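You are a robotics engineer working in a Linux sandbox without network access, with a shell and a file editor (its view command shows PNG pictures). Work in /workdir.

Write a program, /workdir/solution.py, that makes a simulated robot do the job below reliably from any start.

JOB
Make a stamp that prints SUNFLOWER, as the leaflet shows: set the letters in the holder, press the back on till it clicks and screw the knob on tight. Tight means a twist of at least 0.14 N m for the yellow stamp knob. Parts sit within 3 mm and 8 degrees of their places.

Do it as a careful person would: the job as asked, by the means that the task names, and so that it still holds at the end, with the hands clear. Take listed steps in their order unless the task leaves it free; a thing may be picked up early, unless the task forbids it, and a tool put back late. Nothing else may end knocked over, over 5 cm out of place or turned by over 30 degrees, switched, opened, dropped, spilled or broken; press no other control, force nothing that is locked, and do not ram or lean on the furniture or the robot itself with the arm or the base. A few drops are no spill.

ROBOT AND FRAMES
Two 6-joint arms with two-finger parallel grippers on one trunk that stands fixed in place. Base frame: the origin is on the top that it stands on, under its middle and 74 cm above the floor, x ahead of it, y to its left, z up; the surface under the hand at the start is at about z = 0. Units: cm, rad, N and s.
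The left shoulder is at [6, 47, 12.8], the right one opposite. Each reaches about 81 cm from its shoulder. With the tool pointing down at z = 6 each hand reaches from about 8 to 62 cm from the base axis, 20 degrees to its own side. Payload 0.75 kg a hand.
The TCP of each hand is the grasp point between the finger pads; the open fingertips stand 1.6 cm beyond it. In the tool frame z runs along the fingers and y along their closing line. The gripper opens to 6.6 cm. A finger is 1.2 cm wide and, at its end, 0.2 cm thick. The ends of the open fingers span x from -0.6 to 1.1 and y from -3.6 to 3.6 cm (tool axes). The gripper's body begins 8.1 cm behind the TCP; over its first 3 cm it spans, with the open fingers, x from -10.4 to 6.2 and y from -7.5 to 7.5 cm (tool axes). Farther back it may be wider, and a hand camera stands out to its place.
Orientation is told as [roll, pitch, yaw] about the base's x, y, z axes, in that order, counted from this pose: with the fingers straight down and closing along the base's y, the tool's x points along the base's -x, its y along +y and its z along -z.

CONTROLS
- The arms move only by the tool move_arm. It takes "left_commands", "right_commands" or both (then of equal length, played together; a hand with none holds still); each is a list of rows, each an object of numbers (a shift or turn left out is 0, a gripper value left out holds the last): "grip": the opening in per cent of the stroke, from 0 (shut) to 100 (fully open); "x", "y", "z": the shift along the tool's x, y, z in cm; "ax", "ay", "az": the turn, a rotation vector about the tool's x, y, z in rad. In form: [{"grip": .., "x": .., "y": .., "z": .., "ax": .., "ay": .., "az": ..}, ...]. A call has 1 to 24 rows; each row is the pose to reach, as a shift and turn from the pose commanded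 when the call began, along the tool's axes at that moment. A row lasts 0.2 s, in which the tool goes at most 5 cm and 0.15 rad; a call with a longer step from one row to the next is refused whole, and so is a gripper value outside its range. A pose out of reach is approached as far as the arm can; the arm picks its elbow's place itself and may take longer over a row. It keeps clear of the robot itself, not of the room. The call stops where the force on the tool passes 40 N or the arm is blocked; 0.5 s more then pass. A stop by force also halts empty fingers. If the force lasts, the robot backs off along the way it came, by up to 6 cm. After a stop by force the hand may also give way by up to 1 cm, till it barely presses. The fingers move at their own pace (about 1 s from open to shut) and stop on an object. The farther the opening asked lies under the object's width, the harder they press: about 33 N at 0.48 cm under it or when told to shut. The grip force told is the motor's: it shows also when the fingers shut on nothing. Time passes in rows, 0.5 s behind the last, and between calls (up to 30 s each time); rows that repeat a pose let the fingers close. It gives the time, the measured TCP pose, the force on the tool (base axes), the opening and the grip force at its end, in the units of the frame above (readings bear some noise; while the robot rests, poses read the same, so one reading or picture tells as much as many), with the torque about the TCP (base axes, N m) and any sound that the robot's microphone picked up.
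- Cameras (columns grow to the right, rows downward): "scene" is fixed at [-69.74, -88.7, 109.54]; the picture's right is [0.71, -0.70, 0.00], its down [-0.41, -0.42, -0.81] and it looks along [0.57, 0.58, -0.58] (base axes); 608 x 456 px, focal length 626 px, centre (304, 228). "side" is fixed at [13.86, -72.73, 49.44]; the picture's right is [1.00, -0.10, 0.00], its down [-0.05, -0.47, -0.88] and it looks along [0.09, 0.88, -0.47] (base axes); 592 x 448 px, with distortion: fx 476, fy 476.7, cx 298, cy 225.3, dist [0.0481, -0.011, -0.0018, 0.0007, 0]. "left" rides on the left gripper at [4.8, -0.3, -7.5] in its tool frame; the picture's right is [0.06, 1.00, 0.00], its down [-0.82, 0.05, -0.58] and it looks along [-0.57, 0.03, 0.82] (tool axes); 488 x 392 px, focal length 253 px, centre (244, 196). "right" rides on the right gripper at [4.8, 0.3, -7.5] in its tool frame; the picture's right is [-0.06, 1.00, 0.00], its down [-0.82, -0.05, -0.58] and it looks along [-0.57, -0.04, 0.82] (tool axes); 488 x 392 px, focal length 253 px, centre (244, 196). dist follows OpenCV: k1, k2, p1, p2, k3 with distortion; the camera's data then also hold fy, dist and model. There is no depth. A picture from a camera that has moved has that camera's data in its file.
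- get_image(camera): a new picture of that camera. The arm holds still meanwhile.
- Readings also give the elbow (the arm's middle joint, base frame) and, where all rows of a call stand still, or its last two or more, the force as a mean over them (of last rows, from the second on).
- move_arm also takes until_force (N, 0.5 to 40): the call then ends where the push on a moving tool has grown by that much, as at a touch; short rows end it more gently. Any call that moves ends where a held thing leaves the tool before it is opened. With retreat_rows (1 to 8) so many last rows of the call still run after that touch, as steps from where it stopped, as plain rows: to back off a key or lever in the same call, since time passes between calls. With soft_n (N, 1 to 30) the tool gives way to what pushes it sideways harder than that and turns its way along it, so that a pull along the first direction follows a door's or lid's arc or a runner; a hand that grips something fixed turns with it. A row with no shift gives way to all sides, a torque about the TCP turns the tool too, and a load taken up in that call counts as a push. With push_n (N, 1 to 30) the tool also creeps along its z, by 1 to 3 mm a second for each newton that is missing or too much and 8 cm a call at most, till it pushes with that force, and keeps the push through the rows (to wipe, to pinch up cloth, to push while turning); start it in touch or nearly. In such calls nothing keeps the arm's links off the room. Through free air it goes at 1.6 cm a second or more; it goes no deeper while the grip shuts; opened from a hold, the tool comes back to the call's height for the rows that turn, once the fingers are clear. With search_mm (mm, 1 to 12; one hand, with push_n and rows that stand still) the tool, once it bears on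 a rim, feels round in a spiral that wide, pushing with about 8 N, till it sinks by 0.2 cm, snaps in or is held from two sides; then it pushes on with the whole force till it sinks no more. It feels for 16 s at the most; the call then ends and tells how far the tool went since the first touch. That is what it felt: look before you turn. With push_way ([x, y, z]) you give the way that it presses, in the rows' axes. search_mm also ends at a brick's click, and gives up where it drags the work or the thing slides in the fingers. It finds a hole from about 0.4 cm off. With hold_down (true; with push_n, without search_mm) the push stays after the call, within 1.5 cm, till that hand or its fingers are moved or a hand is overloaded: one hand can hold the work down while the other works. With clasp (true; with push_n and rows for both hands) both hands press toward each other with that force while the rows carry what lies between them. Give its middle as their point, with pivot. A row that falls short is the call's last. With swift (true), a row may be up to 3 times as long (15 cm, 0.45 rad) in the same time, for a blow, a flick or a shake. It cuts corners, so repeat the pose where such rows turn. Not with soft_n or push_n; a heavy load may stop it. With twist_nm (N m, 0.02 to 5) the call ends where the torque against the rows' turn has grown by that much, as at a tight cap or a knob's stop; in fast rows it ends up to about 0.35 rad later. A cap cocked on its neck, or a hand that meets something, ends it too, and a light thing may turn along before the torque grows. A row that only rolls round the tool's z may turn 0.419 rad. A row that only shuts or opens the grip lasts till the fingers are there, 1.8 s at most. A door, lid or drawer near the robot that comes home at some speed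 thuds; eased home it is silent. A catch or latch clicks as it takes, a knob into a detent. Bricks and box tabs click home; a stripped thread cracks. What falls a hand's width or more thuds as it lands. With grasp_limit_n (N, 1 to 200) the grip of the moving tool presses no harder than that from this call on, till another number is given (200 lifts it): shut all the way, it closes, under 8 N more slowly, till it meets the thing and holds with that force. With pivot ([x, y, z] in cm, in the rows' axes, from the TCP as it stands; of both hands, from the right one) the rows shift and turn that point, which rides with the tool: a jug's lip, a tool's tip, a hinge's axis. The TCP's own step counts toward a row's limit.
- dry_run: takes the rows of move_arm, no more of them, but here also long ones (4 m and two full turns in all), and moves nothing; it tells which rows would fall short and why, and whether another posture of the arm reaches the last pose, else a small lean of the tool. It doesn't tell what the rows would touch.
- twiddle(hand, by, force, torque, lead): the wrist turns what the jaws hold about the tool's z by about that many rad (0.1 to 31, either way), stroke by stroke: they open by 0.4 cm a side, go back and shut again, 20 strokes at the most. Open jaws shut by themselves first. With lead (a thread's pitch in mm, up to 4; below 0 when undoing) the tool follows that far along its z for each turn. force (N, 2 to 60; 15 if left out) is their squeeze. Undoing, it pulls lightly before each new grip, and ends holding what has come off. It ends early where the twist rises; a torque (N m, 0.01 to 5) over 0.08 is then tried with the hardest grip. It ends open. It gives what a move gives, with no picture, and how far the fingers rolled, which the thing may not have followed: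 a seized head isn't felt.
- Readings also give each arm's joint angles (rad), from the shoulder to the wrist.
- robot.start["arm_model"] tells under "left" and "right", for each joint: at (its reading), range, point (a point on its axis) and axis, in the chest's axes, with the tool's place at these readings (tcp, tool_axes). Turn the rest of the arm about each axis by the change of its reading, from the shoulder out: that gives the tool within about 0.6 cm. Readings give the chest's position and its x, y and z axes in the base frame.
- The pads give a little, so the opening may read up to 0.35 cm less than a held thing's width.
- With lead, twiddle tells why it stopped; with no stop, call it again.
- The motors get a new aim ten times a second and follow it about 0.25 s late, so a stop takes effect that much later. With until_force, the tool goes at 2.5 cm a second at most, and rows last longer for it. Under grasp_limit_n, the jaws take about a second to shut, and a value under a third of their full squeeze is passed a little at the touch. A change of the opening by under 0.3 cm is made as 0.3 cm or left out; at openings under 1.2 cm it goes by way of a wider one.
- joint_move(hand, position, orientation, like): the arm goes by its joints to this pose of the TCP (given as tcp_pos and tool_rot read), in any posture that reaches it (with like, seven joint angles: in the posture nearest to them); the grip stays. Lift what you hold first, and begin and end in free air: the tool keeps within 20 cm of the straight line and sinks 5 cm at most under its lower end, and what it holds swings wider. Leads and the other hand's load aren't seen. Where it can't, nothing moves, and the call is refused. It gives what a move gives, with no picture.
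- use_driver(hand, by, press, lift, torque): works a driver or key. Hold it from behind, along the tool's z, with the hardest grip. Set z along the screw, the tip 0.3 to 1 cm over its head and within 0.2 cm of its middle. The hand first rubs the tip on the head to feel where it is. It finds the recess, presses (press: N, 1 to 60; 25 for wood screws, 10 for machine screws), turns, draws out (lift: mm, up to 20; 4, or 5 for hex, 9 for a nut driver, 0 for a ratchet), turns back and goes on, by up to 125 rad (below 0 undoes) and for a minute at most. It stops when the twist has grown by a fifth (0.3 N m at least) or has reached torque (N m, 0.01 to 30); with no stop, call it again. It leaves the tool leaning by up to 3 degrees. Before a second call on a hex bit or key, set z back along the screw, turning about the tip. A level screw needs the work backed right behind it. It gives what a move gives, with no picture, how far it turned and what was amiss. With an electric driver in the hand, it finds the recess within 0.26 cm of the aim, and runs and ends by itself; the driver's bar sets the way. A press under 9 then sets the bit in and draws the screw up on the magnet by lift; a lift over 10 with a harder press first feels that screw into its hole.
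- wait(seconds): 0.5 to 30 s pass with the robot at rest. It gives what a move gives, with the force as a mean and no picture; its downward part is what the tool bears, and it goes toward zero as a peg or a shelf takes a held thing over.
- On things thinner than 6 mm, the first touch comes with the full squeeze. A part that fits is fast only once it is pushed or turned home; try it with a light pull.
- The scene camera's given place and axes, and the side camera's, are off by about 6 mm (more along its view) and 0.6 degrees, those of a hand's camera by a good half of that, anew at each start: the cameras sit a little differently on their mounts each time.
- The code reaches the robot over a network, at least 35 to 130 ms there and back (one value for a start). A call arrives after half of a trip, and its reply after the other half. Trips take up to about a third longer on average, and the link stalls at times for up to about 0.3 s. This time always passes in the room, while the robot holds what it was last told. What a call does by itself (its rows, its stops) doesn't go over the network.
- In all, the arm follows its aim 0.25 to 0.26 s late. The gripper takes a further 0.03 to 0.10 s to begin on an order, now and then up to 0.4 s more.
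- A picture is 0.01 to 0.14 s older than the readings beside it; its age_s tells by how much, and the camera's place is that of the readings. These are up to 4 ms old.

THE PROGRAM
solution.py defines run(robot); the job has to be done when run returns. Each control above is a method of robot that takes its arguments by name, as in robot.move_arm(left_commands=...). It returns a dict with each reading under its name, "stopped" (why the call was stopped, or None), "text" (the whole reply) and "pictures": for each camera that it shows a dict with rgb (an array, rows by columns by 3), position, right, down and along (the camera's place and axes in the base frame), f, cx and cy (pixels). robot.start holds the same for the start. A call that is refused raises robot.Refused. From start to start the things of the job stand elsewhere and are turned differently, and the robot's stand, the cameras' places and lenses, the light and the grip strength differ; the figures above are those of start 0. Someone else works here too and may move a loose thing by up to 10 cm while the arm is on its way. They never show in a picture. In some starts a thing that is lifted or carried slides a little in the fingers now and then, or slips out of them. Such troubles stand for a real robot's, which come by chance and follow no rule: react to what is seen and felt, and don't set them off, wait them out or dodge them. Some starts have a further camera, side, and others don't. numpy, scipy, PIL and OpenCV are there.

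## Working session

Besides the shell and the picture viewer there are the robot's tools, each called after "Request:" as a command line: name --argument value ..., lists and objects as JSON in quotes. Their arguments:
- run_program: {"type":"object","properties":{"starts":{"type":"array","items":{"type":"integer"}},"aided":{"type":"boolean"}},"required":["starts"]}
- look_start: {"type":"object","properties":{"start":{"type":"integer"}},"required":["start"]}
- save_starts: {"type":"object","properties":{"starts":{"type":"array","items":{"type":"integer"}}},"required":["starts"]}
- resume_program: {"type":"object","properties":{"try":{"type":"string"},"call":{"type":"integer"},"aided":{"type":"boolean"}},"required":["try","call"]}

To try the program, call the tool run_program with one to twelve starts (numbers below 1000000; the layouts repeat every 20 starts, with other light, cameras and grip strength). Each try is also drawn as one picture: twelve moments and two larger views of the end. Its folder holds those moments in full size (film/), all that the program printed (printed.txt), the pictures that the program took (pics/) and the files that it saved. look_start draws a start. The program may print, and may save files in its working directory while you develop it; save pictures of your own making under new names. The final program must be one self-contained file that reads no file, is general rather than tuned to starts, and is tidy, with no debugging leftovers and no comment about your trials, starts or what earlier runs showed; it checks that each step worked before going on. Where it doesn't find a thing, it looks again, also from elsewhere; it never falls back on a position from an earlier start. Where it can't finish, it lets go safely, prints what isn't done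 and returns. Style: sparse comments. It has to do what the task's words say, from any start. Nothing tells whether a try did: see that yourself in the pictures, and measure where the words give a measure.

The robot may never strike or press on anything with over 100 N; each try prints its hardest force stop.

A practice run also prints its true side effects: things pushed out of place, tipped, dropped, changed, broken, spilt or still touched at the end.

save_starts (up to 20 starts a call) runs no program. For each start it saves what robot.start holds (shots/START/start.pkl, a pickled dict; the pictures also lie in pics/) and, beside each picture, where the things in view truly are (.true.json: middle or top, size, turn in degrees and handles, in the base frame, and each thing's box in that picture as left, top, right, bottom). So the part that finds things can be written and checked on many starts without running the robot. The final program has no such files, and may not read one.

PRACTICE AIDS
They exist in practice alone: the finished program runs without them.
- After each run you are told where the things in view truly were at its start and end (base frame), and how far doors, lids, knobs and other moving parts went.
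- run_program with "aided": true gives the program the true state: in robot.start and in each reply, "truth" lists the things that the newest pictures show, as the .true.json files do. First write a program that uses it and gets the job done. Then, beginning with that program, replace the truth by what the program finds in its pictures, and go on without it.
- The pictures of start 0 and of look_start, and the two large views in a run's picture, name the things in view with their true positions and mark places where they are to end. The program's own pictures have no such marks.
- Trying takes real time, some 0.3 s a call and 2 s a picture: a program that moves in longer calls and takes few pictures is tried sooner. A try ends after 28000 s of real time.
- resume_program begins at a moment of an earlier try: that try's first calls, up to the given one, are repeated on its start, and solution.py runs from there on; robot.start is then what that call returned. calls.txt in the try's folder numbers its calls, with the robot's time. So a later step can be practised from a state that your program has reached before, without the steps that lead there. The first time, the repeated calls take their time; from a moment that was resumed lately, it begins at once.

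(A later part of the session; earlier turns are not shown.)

Request:
run_program --starts '[420,421,423,425,427,429,431,432,436,438]' --aided true

```text
start 420: the program ran to its end; ended at 843 s after 492 calls; force stops 0; side effects: none; picture: runs/034_start420/film.png
truly, at the start (base frame, cm): letter o peg middle [45.2, 13.8, 3.1], turned 159.0 degrees; letter f peg middle [33.3, 33.3, 3.1], turned -78.0 degrees; letter s peg middle [39.5, -11.0, 3.1], turned -136.0 degrees; letter w peg middle [31.9, -9.4, 3.1], turned 165.0 degrees; letter e peg middle [17.5, 8.4, 2.2], turned -113.0 degrees; letter r peg middle [29.5, 27.0, 3.1], turned 16.0 degrees; letter n peg middle [19.6, 19.5, 2.2], turned -80.0 degrees; letter l peg middle [25.0, -0.5, 3.1], turned -165.0 degrees; letter u peg middle [17.3, -19.6, 2.2], turned 101.0 degrees; stamp back middle [44.5, -2.8, 2.0], turned -91.0 degrees; yellow stamp knob middle [34.3, 6.8, 2.7], turned -151.0 degrees; letter y peg middle [33.5, -18.5, 3.3], turned -90.0 degrees; letter holder middle [29.0, 3.0, 4.1], turned -90.0 degrees; letter a peg middle [33.5, 24.5, 3.3], turned -90.0 degrees; stamp board middle [36.5, 3.0, 1.4], turned -90.0 degrees; letter d peg middle [26.5, 29.0, 3.3], turned -90.0 degrees
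truly, at the end (base frame, cm): letter o peg middle [29.0, 1.3, 3.4], turned -90.0 degrees; letter f peg middle [29.0, 4.8, 3.4], turned -90.0 degrees; letter s peg middle [29.0, 10.0, 3.4], turned -90.0 degrees; letter w peg middle [29.0, -0.5, 3.4], turned -91.0 degrees; letter e peg middle [29.0, -2.2, 3.4], turned -90.0 degrees; letter r peg middle [29.0, -4.0, 3.4], turned -90.0 degrees; letter n peg middle [29.0, 6.5, 3.4], turned -90.0 degrees; letter l peg middle [29.0, 3.1, 3.4], turned -90.0 degrees; letter u peg middle [29.0, 8.3, 3.4], turned -90.0 degrees; stamp back middle [29.0, 3.0, 6.6], turned -90.0 degrees; yellow stamp knob middle [29.0, 3.0, 8.5], turned 10.0 degrees; letter d peg middle [26.5, 29.0, 3.3], turned -90.0 degrees; letter a peg middle [33.5, 24.5, 3.3], turned -90.0 degrees; letter y peg middle [33.5, -18.5, 3.3], turned -90.0 degrees
t843 real1422 cpu164 looks127 ['273:DROP O', '524:DROP back', '611:DROP knob']

start 421: the program ran to its end; ended at 1053 s after 582 calls; force stops 0; side effects: none; picture: runs/034_start421/film.png
truly, at the start (base frame, cm): letter o peg middle [43.8, 3.4, 3.1], turned -107.0 degrees; letter f peg middle [38.4, 35.7, 3.1], turned 5.0 degrees; letter s peg middle [44.9, -16.6, 3.1], turned 125.0 degrees; letter w peg middle [37.5, -19.5, 3.1], turned 110.0 degrees; letter e peg middle [29.0, 17.1, 3.1], turned 127.0 degrees; letter r peg middle [21.6, 24.3, 3.1], turned 16.0 degrees; letter n peg middle [23.7, -21.1, 3.1], turned 0.0 degrees; letter l peg middle [28.9, -12.5, 3.1], turned 105.0 degrees; letter u peg middle [22.5, -5.7, 3.1], turned 59.0 degrees; stamp back middle [39.8, 14.8, 2.7], turned 87.0 degrees; yellow stamp knob middle [42.6, -10.1, 2.7], turned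 -76.0 degrees; letter y peg middle [33.5, -18.5, 3.3], turned -90.0 degrees; letter holder middle [29.0, 3.0, 4.1], turned -90.0 degrees; stamp board middle [36.5, 3.0, 1.4], turned -90.0 degrees; letter a peg middle [33.5, 24.5, 3.3], turned -90.0 degrees; letter d peg middle [26.5, 29.0, 3.3], turned -90.0 degrees
truly, at the end (base frame, cm): letter o peg middle [29.0, 1.2, 3.4], turned -90.0 degrees; letter f peg middle [29.0, 4.7, 3.4], turned -90.0 degrees; letter s peg middle [29.0, 10.0, 3.4], turned 90.0 degrees; letter w peg middle [29.0, -0.5, 3.4], turned -90.0 degrees; letter e peg middle [29.0, -2.3, 3.4], turned -91.0 degrees; letter r peg middle [29.0, -4.0, 3.4], turned -90.0 degrees; letter n peg middle [29.0, 6.5, 3.4], turned 90.0 degrees; letter l peg middle [29.0, 3.0, 3.4], turned -90.0 degrees; letter u peg middle [29.0, 8.2, 3.4], turned -90.0 degrees; stamp back middle [29.0, 3.0, 6.6], turned 90.0 degrees; yellow stamp knob middle [29.0, 3.0, 8.5], turned 69.0 degrees; letter d peg middle [26.5, 29.0, 3.3], turned -90.0 degrees; letter a peg middle [33.5, 24.5, 3.3], turned -90.0 degrees; letter y peg middle [33.5, -18.5, 3.3], turned -90.0 degrees
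t1053 real1651 cpu200 looks148 ['113:DROP U', '553:DROP E', '770:DROP back', '874:DROP knob']

start 423: the program ran to its end; ended at 1075 s after 614 calls; force stops 0; side effects: none; picture: runs/034_start423/film.png
truly, at the start (base frame, cm): letter o peg middle [34.5, 12.7, 3.1], turned -47.0 degrees; letter f peg middle [32.8, 30.0, 3.1], turned 125.0 degrees; letter s peg middle [37.7, -15.5, 3.1], turned 18.0 degrees; letter w peg middle [31.5, -24.6, 3.1], turned -37.0 degrees; letter e peg middle [16.0, 10.6, 3.1], turned -160.0 degrees; letter r peg middle [16.8, 2.4, 3.1], turned -24.0 degrees; letter n peg middle [17.1, -2.1, 3.1], turned 38.0 degrees; letter l peg middle [25.6, -31.7, 3.1], turned 98.0 degrees; letter u peg middle [12.9, -10.9, 0.8], turned 88.0 degrees; stamp back middle [36.9, 5.0, 2.0], turned -16.0 degrees; yellow stamp knob middle [32.0, -11.3, 2.7], turned -180.0 degrees; letter y peg middle [28.5, -23.5, 3.3], turned -90.0 degrees; letter a peg middle [28.5, 19.5, 3.3], turned -90.0 degrees; letter holder middle [24.0, -2.0, 4.1], turned -90.0 degrees; stamp board middle [31.5, -2.0, 1.4], turned -90.0 degrees; letter d peg middle [21.5, 24.0, 3.3], turned -90.0 degrees
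truly, at the end (base frame, cm): letter o peg middle [24.0, -3.7, 3.4], turned -90.0 degrees; letter f peg middle [24.0, -0.2, 3.4], turned -90.0 degrees; letter s peg middle [24.0, 5.0, 3.4], turned 90.0 degrees; letter w peg middle [24.0, -5.5, 3.4], turned -91.0 degrees; letter e peg middle [24.0, -7.2, 3.4], turned -91.0 degrees; letter r peg middle [24.0, -9.0, 3.4], turned -90.0 degrees; letter n peg middle [24.0, 1.6, 3.4], turned 90.0 degrees; letter l peg middle [24.0, -2.0, 3.4], turned -90.0 degrees; letter u peg middle [24.0, 3.3, 3.4], turned -91.0 degrees; stamp back middle [24.0, -2.0, 6.6], turned -90.0 degrees; yellow stamp knob middle [24.0, -2.0, 8.5], turned -4.0 degrees; letter y peg middle [28.5, -23.5, 3.3], turned -90.0 degrees; letter d peg middle [21.5, 24.0, 3.3], turned -90.0 degrees; letter a peg middle [28.5, 19.5, 3.3], turned -90.0 degrees
t1075 real1698 cpu163 looks154 ['174:stopped in row 4 (right hand', '374:DROP L', '561:DROP W', '685:DROP E', '804:DROP back', '823:DROP back', '890:DROP knob']

start 425: the program ran to its end; ended at 1515 s after 637 calls; force stops 0; side effects: none; picture: runs/034_start425/film.png
truly, at the start (base frame, cm): letter o peg middle [30.7, 8.5, 3.1], turned 119.0 degrees; letter f peg middle [28.5, 29.0, 3.3], turned -90.0 degrees; letter s peg middle [28.9, -7.9, 3.1], turned 146.0 degrees; letter w peg middle [33.0, -30.0, 3.1], turned -59.0 degrees; letter e peg middle [11.2, 9.6, 0.8], turned 81.0 degrees; letter r peg middle [18.4, 1.8, 3.1], turned 35.0 degrees; letter n peg middle [13.5, -16.4, 0.8], turned -49.0 degrees; letter l peg middle [12.7, -5.8, 2.2], turned 38.0 degrees; letter u peg middle [16.1, -5.2, 3.1], turned -144.0 degrees; stamp back middle [36.5,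 23.5, 2.0], turned 65.0 degrees; yellow stamp knob middle [42.9, -3.6, 2.7], turned -99.0 degrees; letter y peg middle [28.5, -18.5, 3.3], turned -90.0 degrees; letter holder middle [24.0, 3.0, 4.1], turned -90.0 degrees; letter a peg middle [28.5, 24.5, 3.3], turned -90.0 degrees; stamp board middle [31.5, 3.0, 1.4], turned -90.0 degrees; letter d peg middle [21.5, 29.0, 3.3], turned -90.0 degrees
truly, at the end (base frame, cm): letter o peg middle [24.1, 1.2, 3.4], turned 90.0 degrees; letter f peg middle [24.0, 4.7, 3.4], turned -90.0 degrees; letter s peg middle [24.0, 10.0, 3.4], turned -90.0 degrees; letter w peg middle [24.0, -0.5, 3.4], turned -90.0 degrees; letter e peg middle [5.1, 13.4, 0.8], turned 81.0 degrees; letter r peg middle [24.1, -4.1, 3.4], turned -90.0 degrees; letter n peg middle [24.1, 6.5, 3.4], turned 90.0 degrees; letter l peg middle [24.1, 3.0, 3.4], turned -90.0 degrees; letter u peg middle [24.1, 8.2, 3.4], turned -90.0 degrees; stamp back middle [36.5, 23.5, 2.0], turned 65.0 degrees; yellow stamp knob middle [42.9, -3.6, 2.7], turned -99.0 degrees; letter d peg middle [21.5, 29.0, 3.3], turned -90.0 degrees; letter a peg middle [28.5, 24.5, 3.3], turned -90.0 degrees; letter y peg middle [28.5, -18.5, 3.3], turned -90.0 degrees
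Not done: the letter E is not set; the steps after that were left out.
t1515 real2168 cpu450 looks208 ['47:DROP S', '483:DROP L', '510:it is not where it was seen', '524:there is no room for the fin', '676:DROP W', '873:it is not where it was seen', '890:it is not where it was seen', '916:it is not where it was seen', '1075:it is not where it was seen', '1099:it is not where it was seen', '1126:it is not where it was seen', '1152:it is not where it was seen']

start 427: the program ran to its end; ended at 733 s after 429 calls; force stops 0; side effects: none; picture: runs/034_start427/film.png
truly, at the start (base frame, cm): letter o peg middle [45.1, 0.1, 3.1], turned -47.0 degrees; letter f peg middle [36.3, 36.4, 3.1], turned -106.0 degrees; letter s peg middle [34.1, 14.6, 3.1], turned -143.0 degrees; letter w peg middle [36.1, -28.8, 3.1], turned 115.0 degrees; letter e peg middle [26.0, -9.6, 3.1], turned -23.0 degrees; letter r peg middle [18.6, 2.5, 2.2], turned 179.0 degrees; letter n peg middle [24.0, -3.5, 3.1], turned 135.0 degrees; letter l peg middle [22.7, 0.6, 3.1], turned -87.0 degrees; letter u peg middle [21.7, -14.4, 3.1], turned 60.0 degrees; stamp back middle [43.7, 18.0, 2.0], turned 117.0 degrees; yellow stamp knob middle [45.9, -6.6, 2.7], turned -14.0 degrees; letter a peg middle [33.5, 24.5, 3.3], turned -90.0 degrees; letter holder middle [29.0, 3.0, 4.1], turned -90.0 degrees; letter y peg middle [33.5, -18.5, 3.3], turned -90.0 degrees; stamp board middle [36.5, 3.0, 1.4], turned -90.0 degrees; letter d peg middle [26.5, 29.0, 3.3], turned -90.0 degrees
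truly, at the end (base frame, cm): letter o peg middle [29.0, 1.2, 3.4], turned -90.0 degrees; letter f peg middle [29.0, 4.7, 3.4], turned -90.0 degrees; letter s peg middle [29.0, 10.0, 3.4], turned 90.0 degrees; letter w peg middle [29.0, -0.5, 3.4], turned -90.0 degrees; letter e peg middle [29.0, -2.3, 3.4], turned -90.0 degrees; letter r peg middle [29.0, -4.0, 3.4], turned -89.0 degrees; letter n peg middle [29.0, 6.5, 3.4], turned 90.0 degrees; letter l peg middle [29.0, 3.0, 3.4], turned -90.0 degrees; letter u peg middle [29.0, 8.2, 3.4], turned -90.0 degrees; stamp back middle [29.0, 3.0, 6.6], turned 90.0 degrees; yellow stamp knob middle [29.0, 3.0, 8.5], turned 165.0 degrees; letter d peg middle [26.5, 29.0, 3.3], turned -90.0 degrees; letter a peg middle [33.5, 24.5, 3.3], turned -90.0 degrees; letter y peg middle [33.5, -18.5, 3.3], turned -90.0 degrees
t733 real1244 cpu142 looks113 ['389:DROP R', '453:DROP back', '537:DROP knob', '564:DROP knob']

start 429: the program ran to its end; ended at 1291 s after 645 calls; force stops 0; side effects: none; picture: runs/034_start429/film.png
truly, at the start (base frame, cm): letter o peg middle [31.7, 19.5, 3.1], turned 94.0 degrees; letter f peg middle [31.9, 30.3, 3.1], turned 82.0 degrees; letter s peg middle [34.0, -21.1, 3.1], turned -115.0 degrees; letter w peg middle [28.6, -31.4, 3.1], turned 165.0 degrees; letter e peg middle [11.7, -15.3, 2.2], turned 2.0 degrees; letter r peg middle [12.6, -3.0, 2.2], turned 81.0 degrees; letter n peg middle [19.3, -3.6, 3.1], turned -177.0 degrees; letter l peg middle [25.4, -27.7, 3.1], turned 148.0 degrees; letter u peg middle [17.7, 4.5, 3.1], turned -9.0 degrees; stamp back middle [37.8, -0.5, 2.0], turned 149.0 degrees; yellow stamp knob middle [35.5, -9.8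, 2.7], turned -98.0 degrees; letter a peg middle [28.5, 19.5, 3.3], turned -90.0 degrees; letter y peg middle [28.5, -23.5, 3.3], turned -90.0 degrees; letter holder middle [24.0, -2.0, 4.1], turned -90.0 degrees; letter d peg middle [21.5, 24.0, 3.3], turned -90.0 degrees; stamp board middle [31.5, -2.0, 1.4], turned -90.0 degrees
truly, at the end (base frame, cm): letter o peg middle [24.0, -3.7, 3.4], turned 89.0 degrees; letter f peg middle [24.0, -0.2, 3.4], turned -90.0 degrees; letter s peg middle [24.0, 5.1, 3.4], turned -90.0 degrees; letter w peg middle [24.0, -5.5, 3.4], turned -91.0 degrees; letter e peg middle [24.0, -7.2, 3.4], turned -91.0 degrees; letter r peg middle [23.9, -9.0, 3.4], turned -90.0 degrees; letter n peg middle [24.0, 1.5, 3.4], turned 90.0 degrees; letter l peg middle [24.0, -2.0, 3.4], turned -90.0 degrees; letter u peg middle [24.0, 3.3, 3.4], turned -90.0 degrees; stamp back middle [24.0, -2.0, 6.6], turned -90.0 degrees; yellow stamp knob middle [24.0, -2.0, 8.5], turned -2.0 degrees; letter y peg middle [28.5, -23.5, 3.3], turned -90.0 degrees; letter d peg middle [21.5, 24.0, 3.3], turned -90.0 degrees; letter a peg middle [28.5, 19.5, 3.3], turned -90.0 degrees
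t1291 real2087 cpu382 looks181 ['71:DROP U', '118:no way was found to grip and', '150:no way was found to grip and', '169:DROP N', '454:DROP L', '530:DROP O', '898:DROP back', '926:DROP back', '1009:DROP knob', '1061:the place to put it down is ']

start 431: the program ran to its end; ended at 1198 s after 619 calls; force stops 0; side effects: none; picture: runs/034_start431/film.png
truly, at the start (base frame, cm): letter o peg middle [47.0, 17.8, 3.1], turned -163.0 degrees; letter f peg middle [34.4, 37.0, 3.1], turned -172.0 degrees; letter s peg middle [37.6, 0.5, 3.1], turned -174.0 degrees; letter w peg middle [37.4, -29.8, 3.1], turned 112.0 degrees; letter e peg middle [30.7, 15.7, 3.1], turned -41.0 degrees; letter r peg middle [22.9, 25.7, 3.1], turned 47.0 degrees; letter n peg middle [19.2, -0.6, 2.2], turned -47.0 degrees; letter l peg middle [21.0, 9.6, 3.1], turned -166.0 degrees; letter u peg middle [28.9, -13.8, 3.1], turned -24.0 degrees; stamp back middle [37.5, 15.6, 2.0], turned 92.0 degrees; yellow stamp knob middle [45.6, 4.5, 2.7], turned 157.0 degrees; letter a peg middle [33.5, 24.5, 3.3], turned -90.0 degrees; letter y peg middle [33.5, -18.5, 3.3], turned -90.0 degrees; letter d peg middle [26.5, 29.0, 3.3], turned -90.0 degrees; letter holder middle [29.0, 3.0, 4.1], turned -90.0 degrees; stamp board middle [36.5, 3.0, 1.4], turned -90.0 degrees
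truly, at the end (base frame, cm): letter f peg middle [29.0, 4.7, 3.4], turned -91.0 degrees; letter s peg middle [29.0, 10.0, 3.4], turned 90.0 degrees; letter e peg middle [29.0, -2.3, 3.4], turned -90.0 degrees; letter r peg middle [29.0, -4.1, 3.4], turned -90.0 degrees; letter n peg middle [29.0, 6.5, 3.4], turned -90.0 degrees; letter l peg middle [29.0, 3.0, 3.4], turned -90.0 degrees; letter u peg middle [29.0, 8.2, 3.4], turned -90.0 degrees; stamp back middle [29.0, 3.0, 6.6], turned 90.0 degrees; yellow stamp knob middle [29.0, 3.0, 8.5], turned 135.0 degrees; letter d peg middle [26.5, 29.0, 3.3], turned -90.0 degrees; letter a peg middle [33.5, 24.5, 3.3], turned -90.0 degrees; letter y peg middle [33.5, -18.5, 3.3], turned -90.0 degrees
t1198 real1892 cpu307 looks159 ['105:DROP U', '191:DROP N', '323:DROP L', '676:DROP W', '788:DROP R', '895:DROP back', '971:DROP knob']

start 432: the program ran to its end; ended at 929 s after 541 calls; force stops 0; side effects: none; picture: runs/034_start432/film.png
truly, at the start (base frame, cm): letter o peg middle [45.5, 13.9, 3.1], turned 107.0 degrees; letter f peg middle [37.8, 38.0, 3.1], turned -137.0 degrees; letter s peg middle [46.8, -17.2, 3.1], turned 78.0 degrees; letter w peg middle [36.2, -28.2, 3.1], turned -116.0 degrees; letter e peg middle [25.2, -2.2, 3.1], turned -180.0 degrees; letter r peg middle [22.5, 5.7, 3.1], turned -158.0 degrees; letter n peg middle [24.3, 16.6, 3.1], turned 10.0 degrees; letter l peg middle [19.1, -1.8, 2.2], turned 15.0 degrees; letter u peg middle [29.4, -15.8, 3.1], turned 34.0 degrees; stamp back middle [39.5, 7.0, 2.8], turned -90.0 degrees; yellow stamp knob middle [43.3, -9.1, 2.7], turned 67.0 degrees; letter holder middle [29.0, 3.0, 4.1], turned -90.0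 degrees; stamp board middle [36.5, 3.0, 1.4], turned -90.0 degrees; letter y peg middle [33.5, -18.5, 3.3], turned -90.0 degrees; letter a peg middle [33.5, 24.5, 3.3], turned -90.0 degrees; letter d peg middle [26.5, 29.0, 3.3], turned -90.0 degrees
truly, at the end (base frame, cm): letter o peg middle [29.0, 1.3, 3.4], turned 90.0 degrees; letter f peg middle [29.0, 4.8, 3.4], turned -90.0 degrees; letter s peg middle [29.0, 10.1, 3.4], turned 90.0 degrees; letter w peg middle [29.0, -0.4, 3.4], turned -90.0 degrees; letter e peg middle [29.0, -2.2, 3.4], turned -90.0 degrees; letter r peg middle [29.0, -4.0, 3.4], turned -90.0 degrees; letter n peg middle [29.0, 6.6, 3.4], turned 90.0 degrees; letter l peg middle [29.0, 3.1, 3.4], turned -90.0 degrees; letter u peg middle [29.0, 8.3, 3.4], turned -90.0 degrees; stamp back middle [29.0, 3.0, 6.6], turned -90.0 degrees; yellow stamp knob middle [29.0, 3.0, 8.5], turned -171.0 degrees; letter d peg middle [26.5, 29.0, 3.3], turned -90.0 degrees; letter a peg middle [33.5, 24.5, 3.3], turned -90.0 degrees; letter y peg middle [33.5, -18.5, 3.3], turned -90.0 degrees
t929 real1574 cpu202 looks129 ['122:DROP N', '445:DROP W', '609:DROP back', '699:DROP knob']

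start 436: the program ran to its end; ended at 925 s after 557 calls; force stops 0; side effects: none; picture: runs/034_start436/film.png
truly, at the start (base frame, cm): letter o peg middle [44.4, -0.5, 3.1], turned -107.0 degrees; letter f peg middle [34.8, 36.4, 3.1], turned -98.0 degrees; letter s peg middle [43.8, -18.5, 3.1], turned -2.0 degrees; letter w peg middle [36.9, -30.0, 3.1], turned 21.0 degrees; letter e peg middle [29.5, 27.5, 3.1], turned -115.0 degrees; letter r peg middle [24.2, 2.1, 3.1], turned -71.0 degrees; letter n peg middle [24.3, -7.4, 3.1], turned 168.0 degrees; letter l peg middle [26.6, -11.1, 3.1], turned -106.0 degrees; letter u peg middle [18.7, -20.7, 2.2], turned 19.0 degrees; stamp back middle [37.1, -3.4, 2.0], turned -72.0 degrees; yellow stamp knob middle [46.0, 4.5, 2.7], turned 49.0 degrees; letter y peg middle [33.5, -18.5, 3.3], turned -90.0 degrees; letter holder middle [29.0, 3.0, 4.1], turned -90.0 degrees; stamp board middle [36.5, 3.0, 1.4], turned -90.0 degrees; letter a peg middle [33.5, 24.5, 3.3], turned -90.0 degrees; letter d peg middle [26.5, 29.0, 3.3], turned -90.0 degrees
truly, at the end (base frame, cm): letter o peg middle [29.0, 1.3, 3.4], turned -90.0 degrees; letter f peg middle [29.0, 4.8, 3.4], turned -90.0 degrees; letter s peg middle [29.0, 10.0, 3.4], turned 90.0 degrees; letter w peg middle [29.0, -0.5, 3.4], turned -90.0 degrees; letter e peg middle [29.0, -2.3, 3.4], turned -90.0 degrees; letter r peg middle [28.9, -4.0, 3.4], turned -90.0 degrees; letter n peg middle [29.0, 6.6, 3.4], turned 90.0 degrees; letter l peg middle [29.0, 3.1, 3.4], turned -90.0 degrees; letter u peg middle [29.0, 8.3, 3.4], turned -90.0 degrees; stamp back middle [29.0, 3.0, 6.6], turned -90.0 degrees; yellow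 stamp knob middle [29.0, 3.0, 8.5], turned -143.0 degrees; letter d peg middle [26.5, 29.0, 3.3], turned -90.0 degrees; letter a peg middle [33.5, 24.5, 3.3], turned -90.0 degrees; letter y peg middle [33.5, -18.5, 3.3], turned -90.0 degrees
t925 real1522 cpu148 looks139 ['266:DROP L', '370:DROP O', '428:DROP W', '508:DROP E', '584:DROP R', '638:DROP back', '750:DROP knob', '780:DROP knob']

start 438: the program ran to its end; ended at 1029 s after 559 calls; force stops 0; side effects: none; picture: runs/034_start438/film.png
truly, at the start (base frame, cm): letter o peg middle [35.3, 12.4, 3.1], turned 4.0 degrees; letter f peg middle [35.8, 37.0, 3.1], turned -84.0 degrees; letter s peg middle [33.7, -1.3, 3.1], turned 116.0 degrees; letter w peg middle [37.5, -20.6, 3.1], turned -8.0 degrees; letter e peg middle [27.1, 16.2, 3.1], turned 21.0 degrees; letter r peg middle [23.5, 21.3, 3.1], turned -4.0 degrees; letter n peg middle [20.7, -15.6, 3.1], turned 116.0 degrees; letter l peg middle [16.7, -14.8, 2.2], turned -154.0 degrees; letter u peg middle [24.2, 1.4, 3.1], turned -123.0 degrees; stamp back middle [45.8, 20.4, 2.0], turned 87.0 degrees; yellow stamp knob middle [41.9, -1.9, 2.7], turned -42.0 degrees; letter a peg middle [33.5, 24.5, 3.3], turned -90.0 degrees; letter y peg middle [33.5, -18.5, 3.3], turned -90.0 degrees; letter holder middle [29.0, 3.0, 4.1], turned -90.0 degrees; letter d peg middle [26.5, 29.0, 3.3], turned -90.0 degrees; stamp board middle [36.5, 3.0, 1.4], turned -90.0 degrees
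truly, at the end (base frame, cm): letter o peg middle [29.0, 1.3, 3.4], turned -90.0 degrees; letter f peg middle [29.0, 4.8, 3.4], turned -90.0 degrees; letter s peg middle [29.1, 10.0, 3.4], turned 90.0 degrees; letter w peg middle [29.0, -0.5, 3.4], turned -91.0 degrees; letter e peg middle [29.0, -2.2, 3.4], turned -90.0 degrees; letter r peg middle [29.0, -4.0, 3.4], turned -90.0 degrees; letter n peg middle [29.0, 6.5, 3.4], turned 89.0 degrees; letter l peg middle [29.0, 3.0, 3.4], turned -90.0 degrees; letter u peg middle [29.0, 8.3, 3.4], turned -90.0 degrees; stamp back middle [29.0, 3.0, 6.6], turned 90.0 degrees; yellow stamp knob middle [29.0, 3.0, 8.5], turned 115.0 degrees; letter d peg middle [26.5, 29.0, 3.3], turned -90.0 degrees; letter a peg middle [33.5, 24.5, 3.3], turned -90.0 degrees; letter y peg middle [33.5, -18.5, 3.3], turned -90.0 degrees
t1029 real1759 cpu252 looks149 ['153:it is not where it was seen', '368:DROP W', '489:DROP E', '554:DROP R', '722:DROP back', '811:DROP knob']
```

```bash
cd /workdir; ls; wc -l src/*; cat tmp/sl.sh; ls runs | tail -15
```

```text
mk.sh
old
pics
runs
shots
solution.py
src
start0
tmp
   135 src/a_geom.py
   130 src/b_shapes.py
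   130 src/c_models.py
   250 src/d_vision.py
   229 src/e_arm.py
   254 src/f_find.py
   312 src/g_world.py
   236 src/h_plan.py
   452 src/i_job.py
  2128 total
#!/bin/bash
# run fromtime totime : log without peg entries
awk -v a=$2 -v b=$3 '$1>=a && $1<=b' /workdir/runs/$1/log.txt | sed -E 's/ (LOST )?\+?[A-Za-z]\??~?:-?[0-9.]+\/[a-z][0-9]+//g; s/ mv \[[^]]*\]//' | grep -v ">> scan" | cut -c1-${4:-150}
033_start414
033_start415
033_start416
033_start417
033_start419
034_start420
034_start421
034_start423
034_start425
034_start427
034_start429
034_start431
034_start432
034_start436
034_start438
```

```bash
cd /workdir; awk '{ if ($1+0>=480 && $1+0<=620) print }' runs/034_start425/log.txt | cut -c1-220 | head -120
```

```text
 482.6 c229 DROP L [-18.89, -8.64, 7.33]
 482.6 c229 SETBACK DROP L ['line', 'follow', 'order', 'order']
 490.1 c235 look 68 r 2.5s 0.91/125 h0 mv [0.2, 1.1, -0.6] R:0.92/r1 +l?:0.00/l1
 490.1 c235 >> set_letter 4
 490.1 c235 PLAN l? [-23.48, -12.93, 0.75] up-0.00 right pitch -50.39 cost 2.16 ('stop', [2.3, -11.6, 0.9], np.float64(1.0)) 6.6s
 504.2 c238 look 69 r 1.8s 0.87/178 h51 mv [0.3, 0.7, 0.1] back~:1.00/0 R:0.87/r1 e?:0.83/e1 l?:0.91/l1
 509.7 c240 look 70 r 1.5s 0.71/27 h0 mv [0.7, -2.8, 1.7] e?:0.42/e1 L:0.89/l3
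 509.7 c240 SETBACK it is not where it was seen ['fetch', 'g', 'pick', 'recheck']
 514.2 c241 >> set_letter 4
 514.2 c241 PLAN L [-23.19, -13.08, 0.64] up-0.01 right pitch -47.89 cost 2.24 ('stop', [6.8, -16.1, 0.9], np.float64(1.0)) 7.2s
 524.0 c244 look 71 r 4.0s 0.85/177 h38 mv [-1.2, 3.7, -1.6] R:0.92/r1 S:0.76/s1 e?:0.97/e1 L:0.90/l3
 524.0 c244 SETBACK there is no room for the fingers ['set_letter', 'fetch', 'g', 'pick']
 524.0 c244 >> set_letter 5
 524.0 c244 PLAN O [3.39, 5.09, 1.64] up0.00 left pitch -15.24 cost 0.25 ('stop', [0.1, -6.1, 1.6], np.float64(0.0)) 2.5s
 542.7 c249 look 72 l 0.5s 0.87/349 h0 mv [0.4, 0.1, 0.6] back~:0.98/1 knob:0.53/2 O:0.96/o1
 546.0 c251 look 73 l 0.4s 0.73/243 h0 mv [-0.4, 0.2, -0.2] back~:0.97/1 O:0.86/o1
 551.8 c256 look 74 l 0.5s 0.92/361 h0 mv [0.0, -0.2, -0.4] back~:0.96/0 knob:0.70/2 O*:0.93/o1
 551.8 c256    picked 1.38 [0.2, -0.1, -2.3, 0.5, 19.5, 3.3]
 551.8 c256 >> put_down
 555.2 c258 look 75 l 1.8s 0.94/431 h0 mv [-0.1, 0.3, 0.4] Y:0.86/y1 knob:0.54/2 O*:0.82/o2
 559.6 c260 look 76 l 0.7s 0.84/309 h0 mv [0.1, 0.6, -0.0] O*:0.89/o1
 565.8 c264 look 77 l 2.4s 0.93/455 h0 mv [-0.0, -0.2, -0.1] Y:0.97/y1 knob:0.67/2 O:0.99/o1 +l?~:0.00/y66
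 565.8 c264 PLAN O [1.71, -7.51, 1.64] up0.00 right pitch 30.0 cost 0.25 ('stop', [9.7, 4.1, 0.9], np.float64(1.0)) 1.3s
 579.4 c268 look 78 r 2.0s 0.94/560 h87 mv [0.4, -2.2, 0.7] O:0.99/o1 l?~:0.83/y59
 584.3 c270 look 79 r 0.5s 0.82/306 h0 mv [0.1, 0.3, 0.0] O:0.99/o1
 588.2 c273 look 80 r 1.9s 0.94/528 h86 mv [-0.1, -0.2, -0.3] O*:0.99/o0 LOST l?:0.42/y59
 588.2 c273    picked 1.38 [-0.4, 0.0, -0.0, 2.1, -16.7, -2.7]
 588.2 c273 >> put_down
 594.5 c275 look 81 r 0.3s 1.00/8 h0 mv [-0.7, -0.1, -0.0] O*:0.90/o1
 597.5 c277 look 82 r 0.3s 0.85/273 h0 mv [0.1, 0.1, 0.4] O*:0.83/o2
 603.1 c281 look 83 r 0.3s 1.00/52 h0 mv [-0.8, -0.2, -0.2] O:1.00/o1
 603.1 c281 PLAN O [9.64, 4.12, 3.04] up1.00 left pitch -15.0 cost 0.0 final 0.0s
 614.0 c285 look 84 l 0.9s 0.89/375 h0 mv [-0.1, -0.6, 0.2] knob:0.71/1 O:0.95/o1
 617.2 c287 look 85 l 1.2s 0.86/308 h0 mv [0.3, 0.1, -0.4] knob:0.89/1 O:0.97/o1
```

```bash
cd /workdir; awk '{ if ($1+0>=620) print }' runs/034_start425/log.txt | cut -c1-200 | grep -E "SETBACK|PLAN [eE]|[eE]\??~?\*?:|>> s|>> rec|>> sur" | head -120; cat runs/034_start425/printed.txt | tail
```

```text
 644.7 c303 >> set_letter 6
 658.7 c308 look 91 r 1.2s 0.92/586 h43 mv [1.5, 0.3, 0.2] Y:0.95/y1 W:0.91/w1 R:0.93/r1 e?:1.00/e1 O:0.95/o1
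 668.4 c314 look 93 r 3.7s 0.94/520 h16 mv [0.4, -0.3, -0.3] Y:1.00/y1 W*:0.90/w0 R:0.70/r1 e?:1.00/e1
 676.2 c315 SETBACK DROP W ['swing', 'follow', 'order', 'order']
 681.9 c320 look 94 r 5.7s 0.86/410 h189 mv [-0.4, -0.3, -0.2] F:1.00/f1 back~:0.96/0 R:0.90/r1 S:0.95/s1 U:0.89/u1 N:1.00/n1 e?:1.00/e1 O:0.97/o1
 681.9 c320 >> set_letter 6
 681.9 c320 >> scan 8
 690.2 c322 look 95 r 3.4s 0.86/731 h163 mv [0.4, 0.1, 0.3] F:0.98/f1 Y:0.96/y1 R:0.83/r1 S:0.97/s1 U:0.97/u1 N:1.00/n1 e?:1.00/e1 O:0.98/o1 +e?:0.00/w1
 707.2 c326 look 96 l 2.5s 0.84/141 h169 mv [0.1, 0.8, 0.5] R:0.75/r1 O:1.00/o1 L:0.69/l2 e?:0.74/e2 W:0.89/w1
 735.1 c332 look 97 r 4.6s 0.96/127 h0 mv [-0.6, -0.3, -0.9] R:0.79/r1 e?:0.83/e3 L:0.93/l2 W:0.96/w1
 750.6 c340 look 99 r 2.9s 0.95/147 h0 mv [-0.1, -0.1, -0.7] R:1.00/r1 e?:0.98/e3 W*:0.97/w1
 831.3 c381 look 112 r 1.4s 0.93/397 h96 mv [-0.1, 0.5, -0.3] A:0.92/a1 R:0.87/r1 D:0.86/d1 S:1.00/s1 W*:0.91/w1 e?:0.95/e2
 835.1 c383 look 113 r 1.1s 0.91/364 h106 mv [0.3, -0.5, 0.3] A:0.86/a1 R:0.88/r1 D:0.70/d1 S:1.00/s1 W*:0.92/w1 e?:0.94/e2
 838.3 c385 look 114 r 1.2s 0.91/356 h123 mv [-0.2, -0.0, -0.1] A:0.86/a1 F:0.98/f1 R:0.88/r1 D:0.79/d1 S:1.00/s1 N:1.00/n1 W*:0.95/w0 e?:0.92/e2
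 850.1 c393 look 115 r 1.6s 0.91/406 h138 mv [-0.1, -0.1, -0.5] A:0.97/a1 F:0.99/f1 R:0.84/r1 D:0.67/d1 S:1.00/s1 N:1.00/n1 O:0.99/o1 W:1.00/w1 e?:0.96/e2
 850.1 c393 >> set_letter 7
 850.1 c393 PLAN e? [-20.36, 6.76, 0.63] up0.03 left pitch -31.45 cost 0.5 ('stop', [1.8, -7.1, 1.6], np.float64(0.0)) 1.8s
 868.9 c398 look 116 l 1.4s 1.00/0 h0 mv [-0.0, -0.9, -0.0] e?:0.93/e2
 873.4 c400 look 117 l 0.5s 1.00/42 h0 mv [0.2, 0.6, 0.2]  LOST e?:0.10/e71
 873.4 c400 SETBACK it is not where it was seen ['fetch', 'g', 'pick', 'recheck']
 876.2 c401 >> set_letter 7
 876.2 c401 >> scan 8
 884.2 c405 look 119 l 0.5s 1.00/0 h0 mv [-0.4, -0.8, 0.1] e?:0.95/e1
 884.2 c405 PLAN e? [-26.36, 10.38, 0.75] up0.00 left pitch -45.02 cost 0.5 ('stop', [9.5, 7.6, 1.6], np.float64(0.0)) 1.6s
 889.6 c408 look 120 l 0.4s 1.00/0 h0 mv [0.0, 0.2, 0.1]  LOST e?:0.04/e1
 889.6 c408 SETBACK it is not where it was seen ['fetch', 'g', 'pick', 'recheck']
 889.6 c408 >> set_letter 7
 889.6 c408 >> scan 8
 893.1 c410 >> scan 8
 900.8 c412 look 122 l 2.3s 0.94/480 h5 mv [0.2, -0.9, -0.6] D:1.00/d1 +e?:0.00/e1
 907.1 c414 look 123 l 3.3s 0.96/143 h0 mv [0.1, 0.6, 0.6] R:0.55/r1 e?:0.75/e1
 907.1 c414 PLAN e? [-26.41, 10.41, 0.75] up0.00 left pitch -45.01 cost 0.5 ('stop', [7.9, -11.8, 1.6], np.float64(0.0)) 1.4s
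 915.6 c417 look 124 l 0.5s 1.00/0 h0 mv [-0.2, -0.3, -0.1]  LOST e?:0.01/e1
 915.6 c417 SETBACK it is not where it was seen ['fetch', 'g', 'pick', 'recheck']
 915.6 c417 >> set_letter 8
 949.5 c428 look 127 r 1.4s 0.91/263 h115 mv [-0.4, 0.3, -0.8] R*:0.94/r0 W:1.00/w1 e?:0.93/e2
 973.6 c441 >> set_letter 4
 986.9 c444 look 132 r 3.8s 0.83/214 h33 mv [0.1, 2.4, 0.5] L:0.96/l2 e?:0.90/e2
 993.7 c446 look 133 r 1.7s 0.68/61 h0 mv [1.7, -3.7, 0.7] e?:0.50/e2 L:0.76/l3
1000.9 c451 look 134 r 1.4s 0.84/224 h45 mv [-2.0, 3.4, -1.2] F:1.00/f1 S:0.79/s1 N:0.71/n1 e?:1.00/e2 L*:0.96/l1
1037.9 c470 look 141 r 1.1s 0.88/381 h63 mv [0.1, -0.3, -0.3] A:0.95/a1 D:0.92/d1 O:0.86/o1 W:1.00/w1 L*:0.77/l0 e?:0.97/e1
1041.0 c472 look 142 r 1.1s 0.90/376 h78 mv [0.1, -0.2, -0.1] A:0.86/a1 D:0.76/d1 S:1.00/s1 O:0.99/o1 W:1.00/w1 L*:0.79/l0 e?:0.88/e1
1044.2 c474 look 143 r 1.3s 0.92/345 h90 mv [-0.2, -0.0, 0.6] A:0.85/a1 D:0.88/d1 S:1.00/s1 U:0.85/u1 O:0.99/o1 W:1.00/w1 L*:0.79/l1 e?:0.70/e1
1054.2 c480 look 144 r 1.5s 0.90/422 h105 mv [-0.2, -0.1, -1.5] A:0.85/a1 F:1.00/f1 D:0.82/d2 S:1.00/s1 U:1.00/u1 N:1.00/n1 O:0.99/o1 W:1.00/w1 L:0.99/l1 e?:0.81/e1
1054.2 c480 >> set_letter 7
1068.5 c484 look 145 l 0.8s 1.00/0 h0 mv [-0.1, -0.4, 0.1] e?:0.96/e1
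1068.5 c484 PLAN e? [-26.39, 10.44, 0.75] up0.00 left pitch -45.13 cost 0.5 ('stop', [6.4, -5.3, 1.6], np.float64(0.0)) 1.9s
1074.8 c487 look 146 l 0.4s 1.00/0 h0 mv [0.1, 0.4, -0.1]  LOST e?:0.36/e1
1074.8 c487 SETBACK it is not where it was seen ['fetch', 'g', 'pick', 'recheck']
1074.8 c487 >> set_letter 7
1074.8 c487 >> scan 8
1077.6 c489 look 147 l 3.1s 1.00/97 h0 mv [0.1, -0.4, -0.0] +e?:0.00/e1
1087.2 c492 look 148 l 2.3s 0.95/283 h0 mv [1.5, 0.4, 0.2] e?:1.00/e1
1087.2 c492 PLAN e? [-26.49, 10.4, 0.75] up0.00 left pitch -45.03 cost 0.5 ('stop', [8.4, 8.7, 1.6], np.float64(0.0)) 1.5s
1099.3 c496 look 149 l 0.4s 1.00/0 h0 mv [-1.5, -0.0, -0.2]  LOST e?:0.00/e1
1099.3 c496 SETBACK it is not where it was seen ['fetch', 'g', 'pick', 'recheck']
1099.3 c496 >> set_letter 7
1099.3 c496 >> scan 8
1102.5 c498 look 150 l 3.8s 0.94/212 h1 mv [0.2, 0.1, -1.1] +e?:0.00/e1
1114.1 c501 look 151 l 2.2s 0.97/220 h0 mv [0.9, -0.6, 1.6] e?:1.00/e1
1114.1 c501 PLAN e? [-26.46, 10.43, 0.75] up0.00 left pitch -45.03 cost 0.5 ('stop', [8.1, 4.1, 1.6], np.float64(0.0)) 1.6s
1126.0 c505 look 152 l 0.4s 1.00/0 h0 mv [-1.1, 0.5, -0.5]  LOST e?:0.00/e1
1126.0 c505 SETBACK it is not where it was seen ['fetch', 'g', 'pick', 'recheck']
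1126.0 c505 >> set_letter 7
1126.0 c505 >> scan 8
1129.0 c507 look 153 l 4.5s 0.96/299 h10 mv [0.3, 0.5, -0.3] +e?:0.00/e1
1140.2 c510 look 154 l 1.5s 0.95/526 h59 mv [0.7, -0.2, 0.1] A:1.00/a1 back~:0.88/0 D:1.00/d2 S:1.00/s1 U:1.00/u1 e?:0.86/e1
1140.2 c510 PLAN e? [-26.42, 10.43, 0.75] up0.00 left pitch -45.02 cost 0.5 ('stop', [9.9, 10.7, 1.6], np.float64(0.0)) 1.8s
1152.0 c514 look 155 l 0.4s 1.00/0 h0 mv [-0.9, -0.3, 0.2]  LOST e?:0.00/e1
1152.0 c514 SETBACK it is not where it was seen ['fetch', 'g', 'pick', 'recheck']
1152.0 c514 >> set_letter 7
1152.0 c514 >> scan 8
1162.1 c518 look 157 l 1.5s 1.00/0 h0 mv [-0.0, 0.2, 0.1] e?:0.94/e1
1162.1 c518 PLAN e? [-26.4, 10.41, 0.75] up0.00 left pitch -45.03 cost 0.5 ('stop', [3.0, 3.8, 1.6], np.float64(0.0)) 1.8s
1168.1 c521 look 158 l 0.4s 1.00/0 h0 mv [-0.1, -0.1, -0.0]  LOST e?:0.01/e1
1168.1 c521 SETBACK it is not where it was seen ['fetch', 'g', 'pick', 'recheck']
1168.1 c521 >> set_letter 7
1168.1 c521 >> scan 8
1172.4 c523 look 159 l 4.3s 0.96/248 h40 mv [0.5, -0.2, -0.2] S:0.98/s1 +e?:0.00/e1
1185.0 c526 look 160 l 4.0s 0.97/173 h0 mv [0.8, 0.8, 0.4] e?:0.93/e1
1185.0 c526 PLAN e? [-26.51, 10.44, 0.75] up0.00 left pitch -45.03 cost 0.5 ('stop', [10.0, 4.7, 1.6], np.float64(0.0)) 1.7s
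1199.5 c530 look 161 l 0.3s 1.00/0 h0 mv [-1.3, -0.5, -0.2]  LOST e?:0.00/e1
1199.5 c530 SETBACK it is not where it was seen ['fetch', 'g', 'pick', 'recheck']
1199.5 c530 >> set_letter 7
1199.5 c530 >> scan 8
1209.5 c534 >> scan 8
1215.4 c536 >> scan 8
1227.1 c539 >> scan 8
1237.6 c542 >> scan 8
1245.3 c544 >> scan 8
1245.3 c544 >> scan 8
1245.3 c544 >> scan 8
1252.2 c546 >> scan 8
1260.7 c549 >> scan 8
1265.2 c551 >> scan 8
1269.3 c553 >> scan 8
1280.1 c556 >> scan 8
1283.9 c558 >> scan 8
1288.4 c560 >> scan 8
1291.7 c562 >> scan 8
1291.7 c562 >> scan 8
1295.6 c564 >> scan 8
1301.8 c566 >> scan 8
1306.3 c568 look 178 l 2.3s 0.98/120 h0 mv [0.5, 0.5, -0.1] +e?:0.00/e1 LOST l?:0.40/e23
1306.3 c568 PLAN e? [-26.45, 10.39, 0.75] up0.00 left pitch -45.01 cost 0.5 ('stop', [5.1, -9.9, 1.6], np.float64(0.0)) 1.7s
1319.5 c572 look 179 l 0.4s 1.00/0 h0 mv [-1.0, -0.3, 0.1]  LOST e?:0.00/e1
1319.5 c572 SETBACK it is not where it was seen ['fetch', 'g', 'pick', 'recheck']
1319.5 c572 >> set_letter 7
1319.5 c572 >> scan 8
1322.8 c574 look 180 l 3.8s 0.96/206 h0 mv [0.5, 0.1, -0.9] +e?:0.00/e1
1328.7 c576 look 181 l 1.3s 1.00/0 h0 mv [-0.3, -0.2, 1.2] e?:0.96/e1
1328.7 c576 PLAN e? [-26.39, 10.4, 0.75] up0.00 left pitch -45.06 cost 0.5 ('stop', [2.0, -6.4, 1.6], np.float64(0.0)) 1.8s
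1334.5 c579 look 182 l 0.5s 1.00/0 h0 mv [-0.2, 0.1, -0.3]  LOST e?:0.00/e1
1334.5 c579 SETBACK it is not where it was seen ['fetch', 'g', 'pick', 'recheck']
1334.5 c579 >> set_letter 7
1334.5 c579 >> scan 8
1338.3 c581 >> scan 8
1344.3 c583 >> scan 8
1364.7 c589 >> scan 8
1364.7 c589 >> scan 8
Not done: the letter E is not set; the steps after that were left out.
t1515 real2168 cpu450 looks208 ['47:DROP S', '483:DROP L', '510:it is not where it was seen', '524:there is no room for the fin', '676:DROP W', '873:it is not where it was seen', '890:it is not where it was seen', '916:it is not where it was seen', '1075:it is not where it was seen', '1099:it is not where it was seen', '1126:it is not where it was seen', '1152:it is not where it was seen']
```

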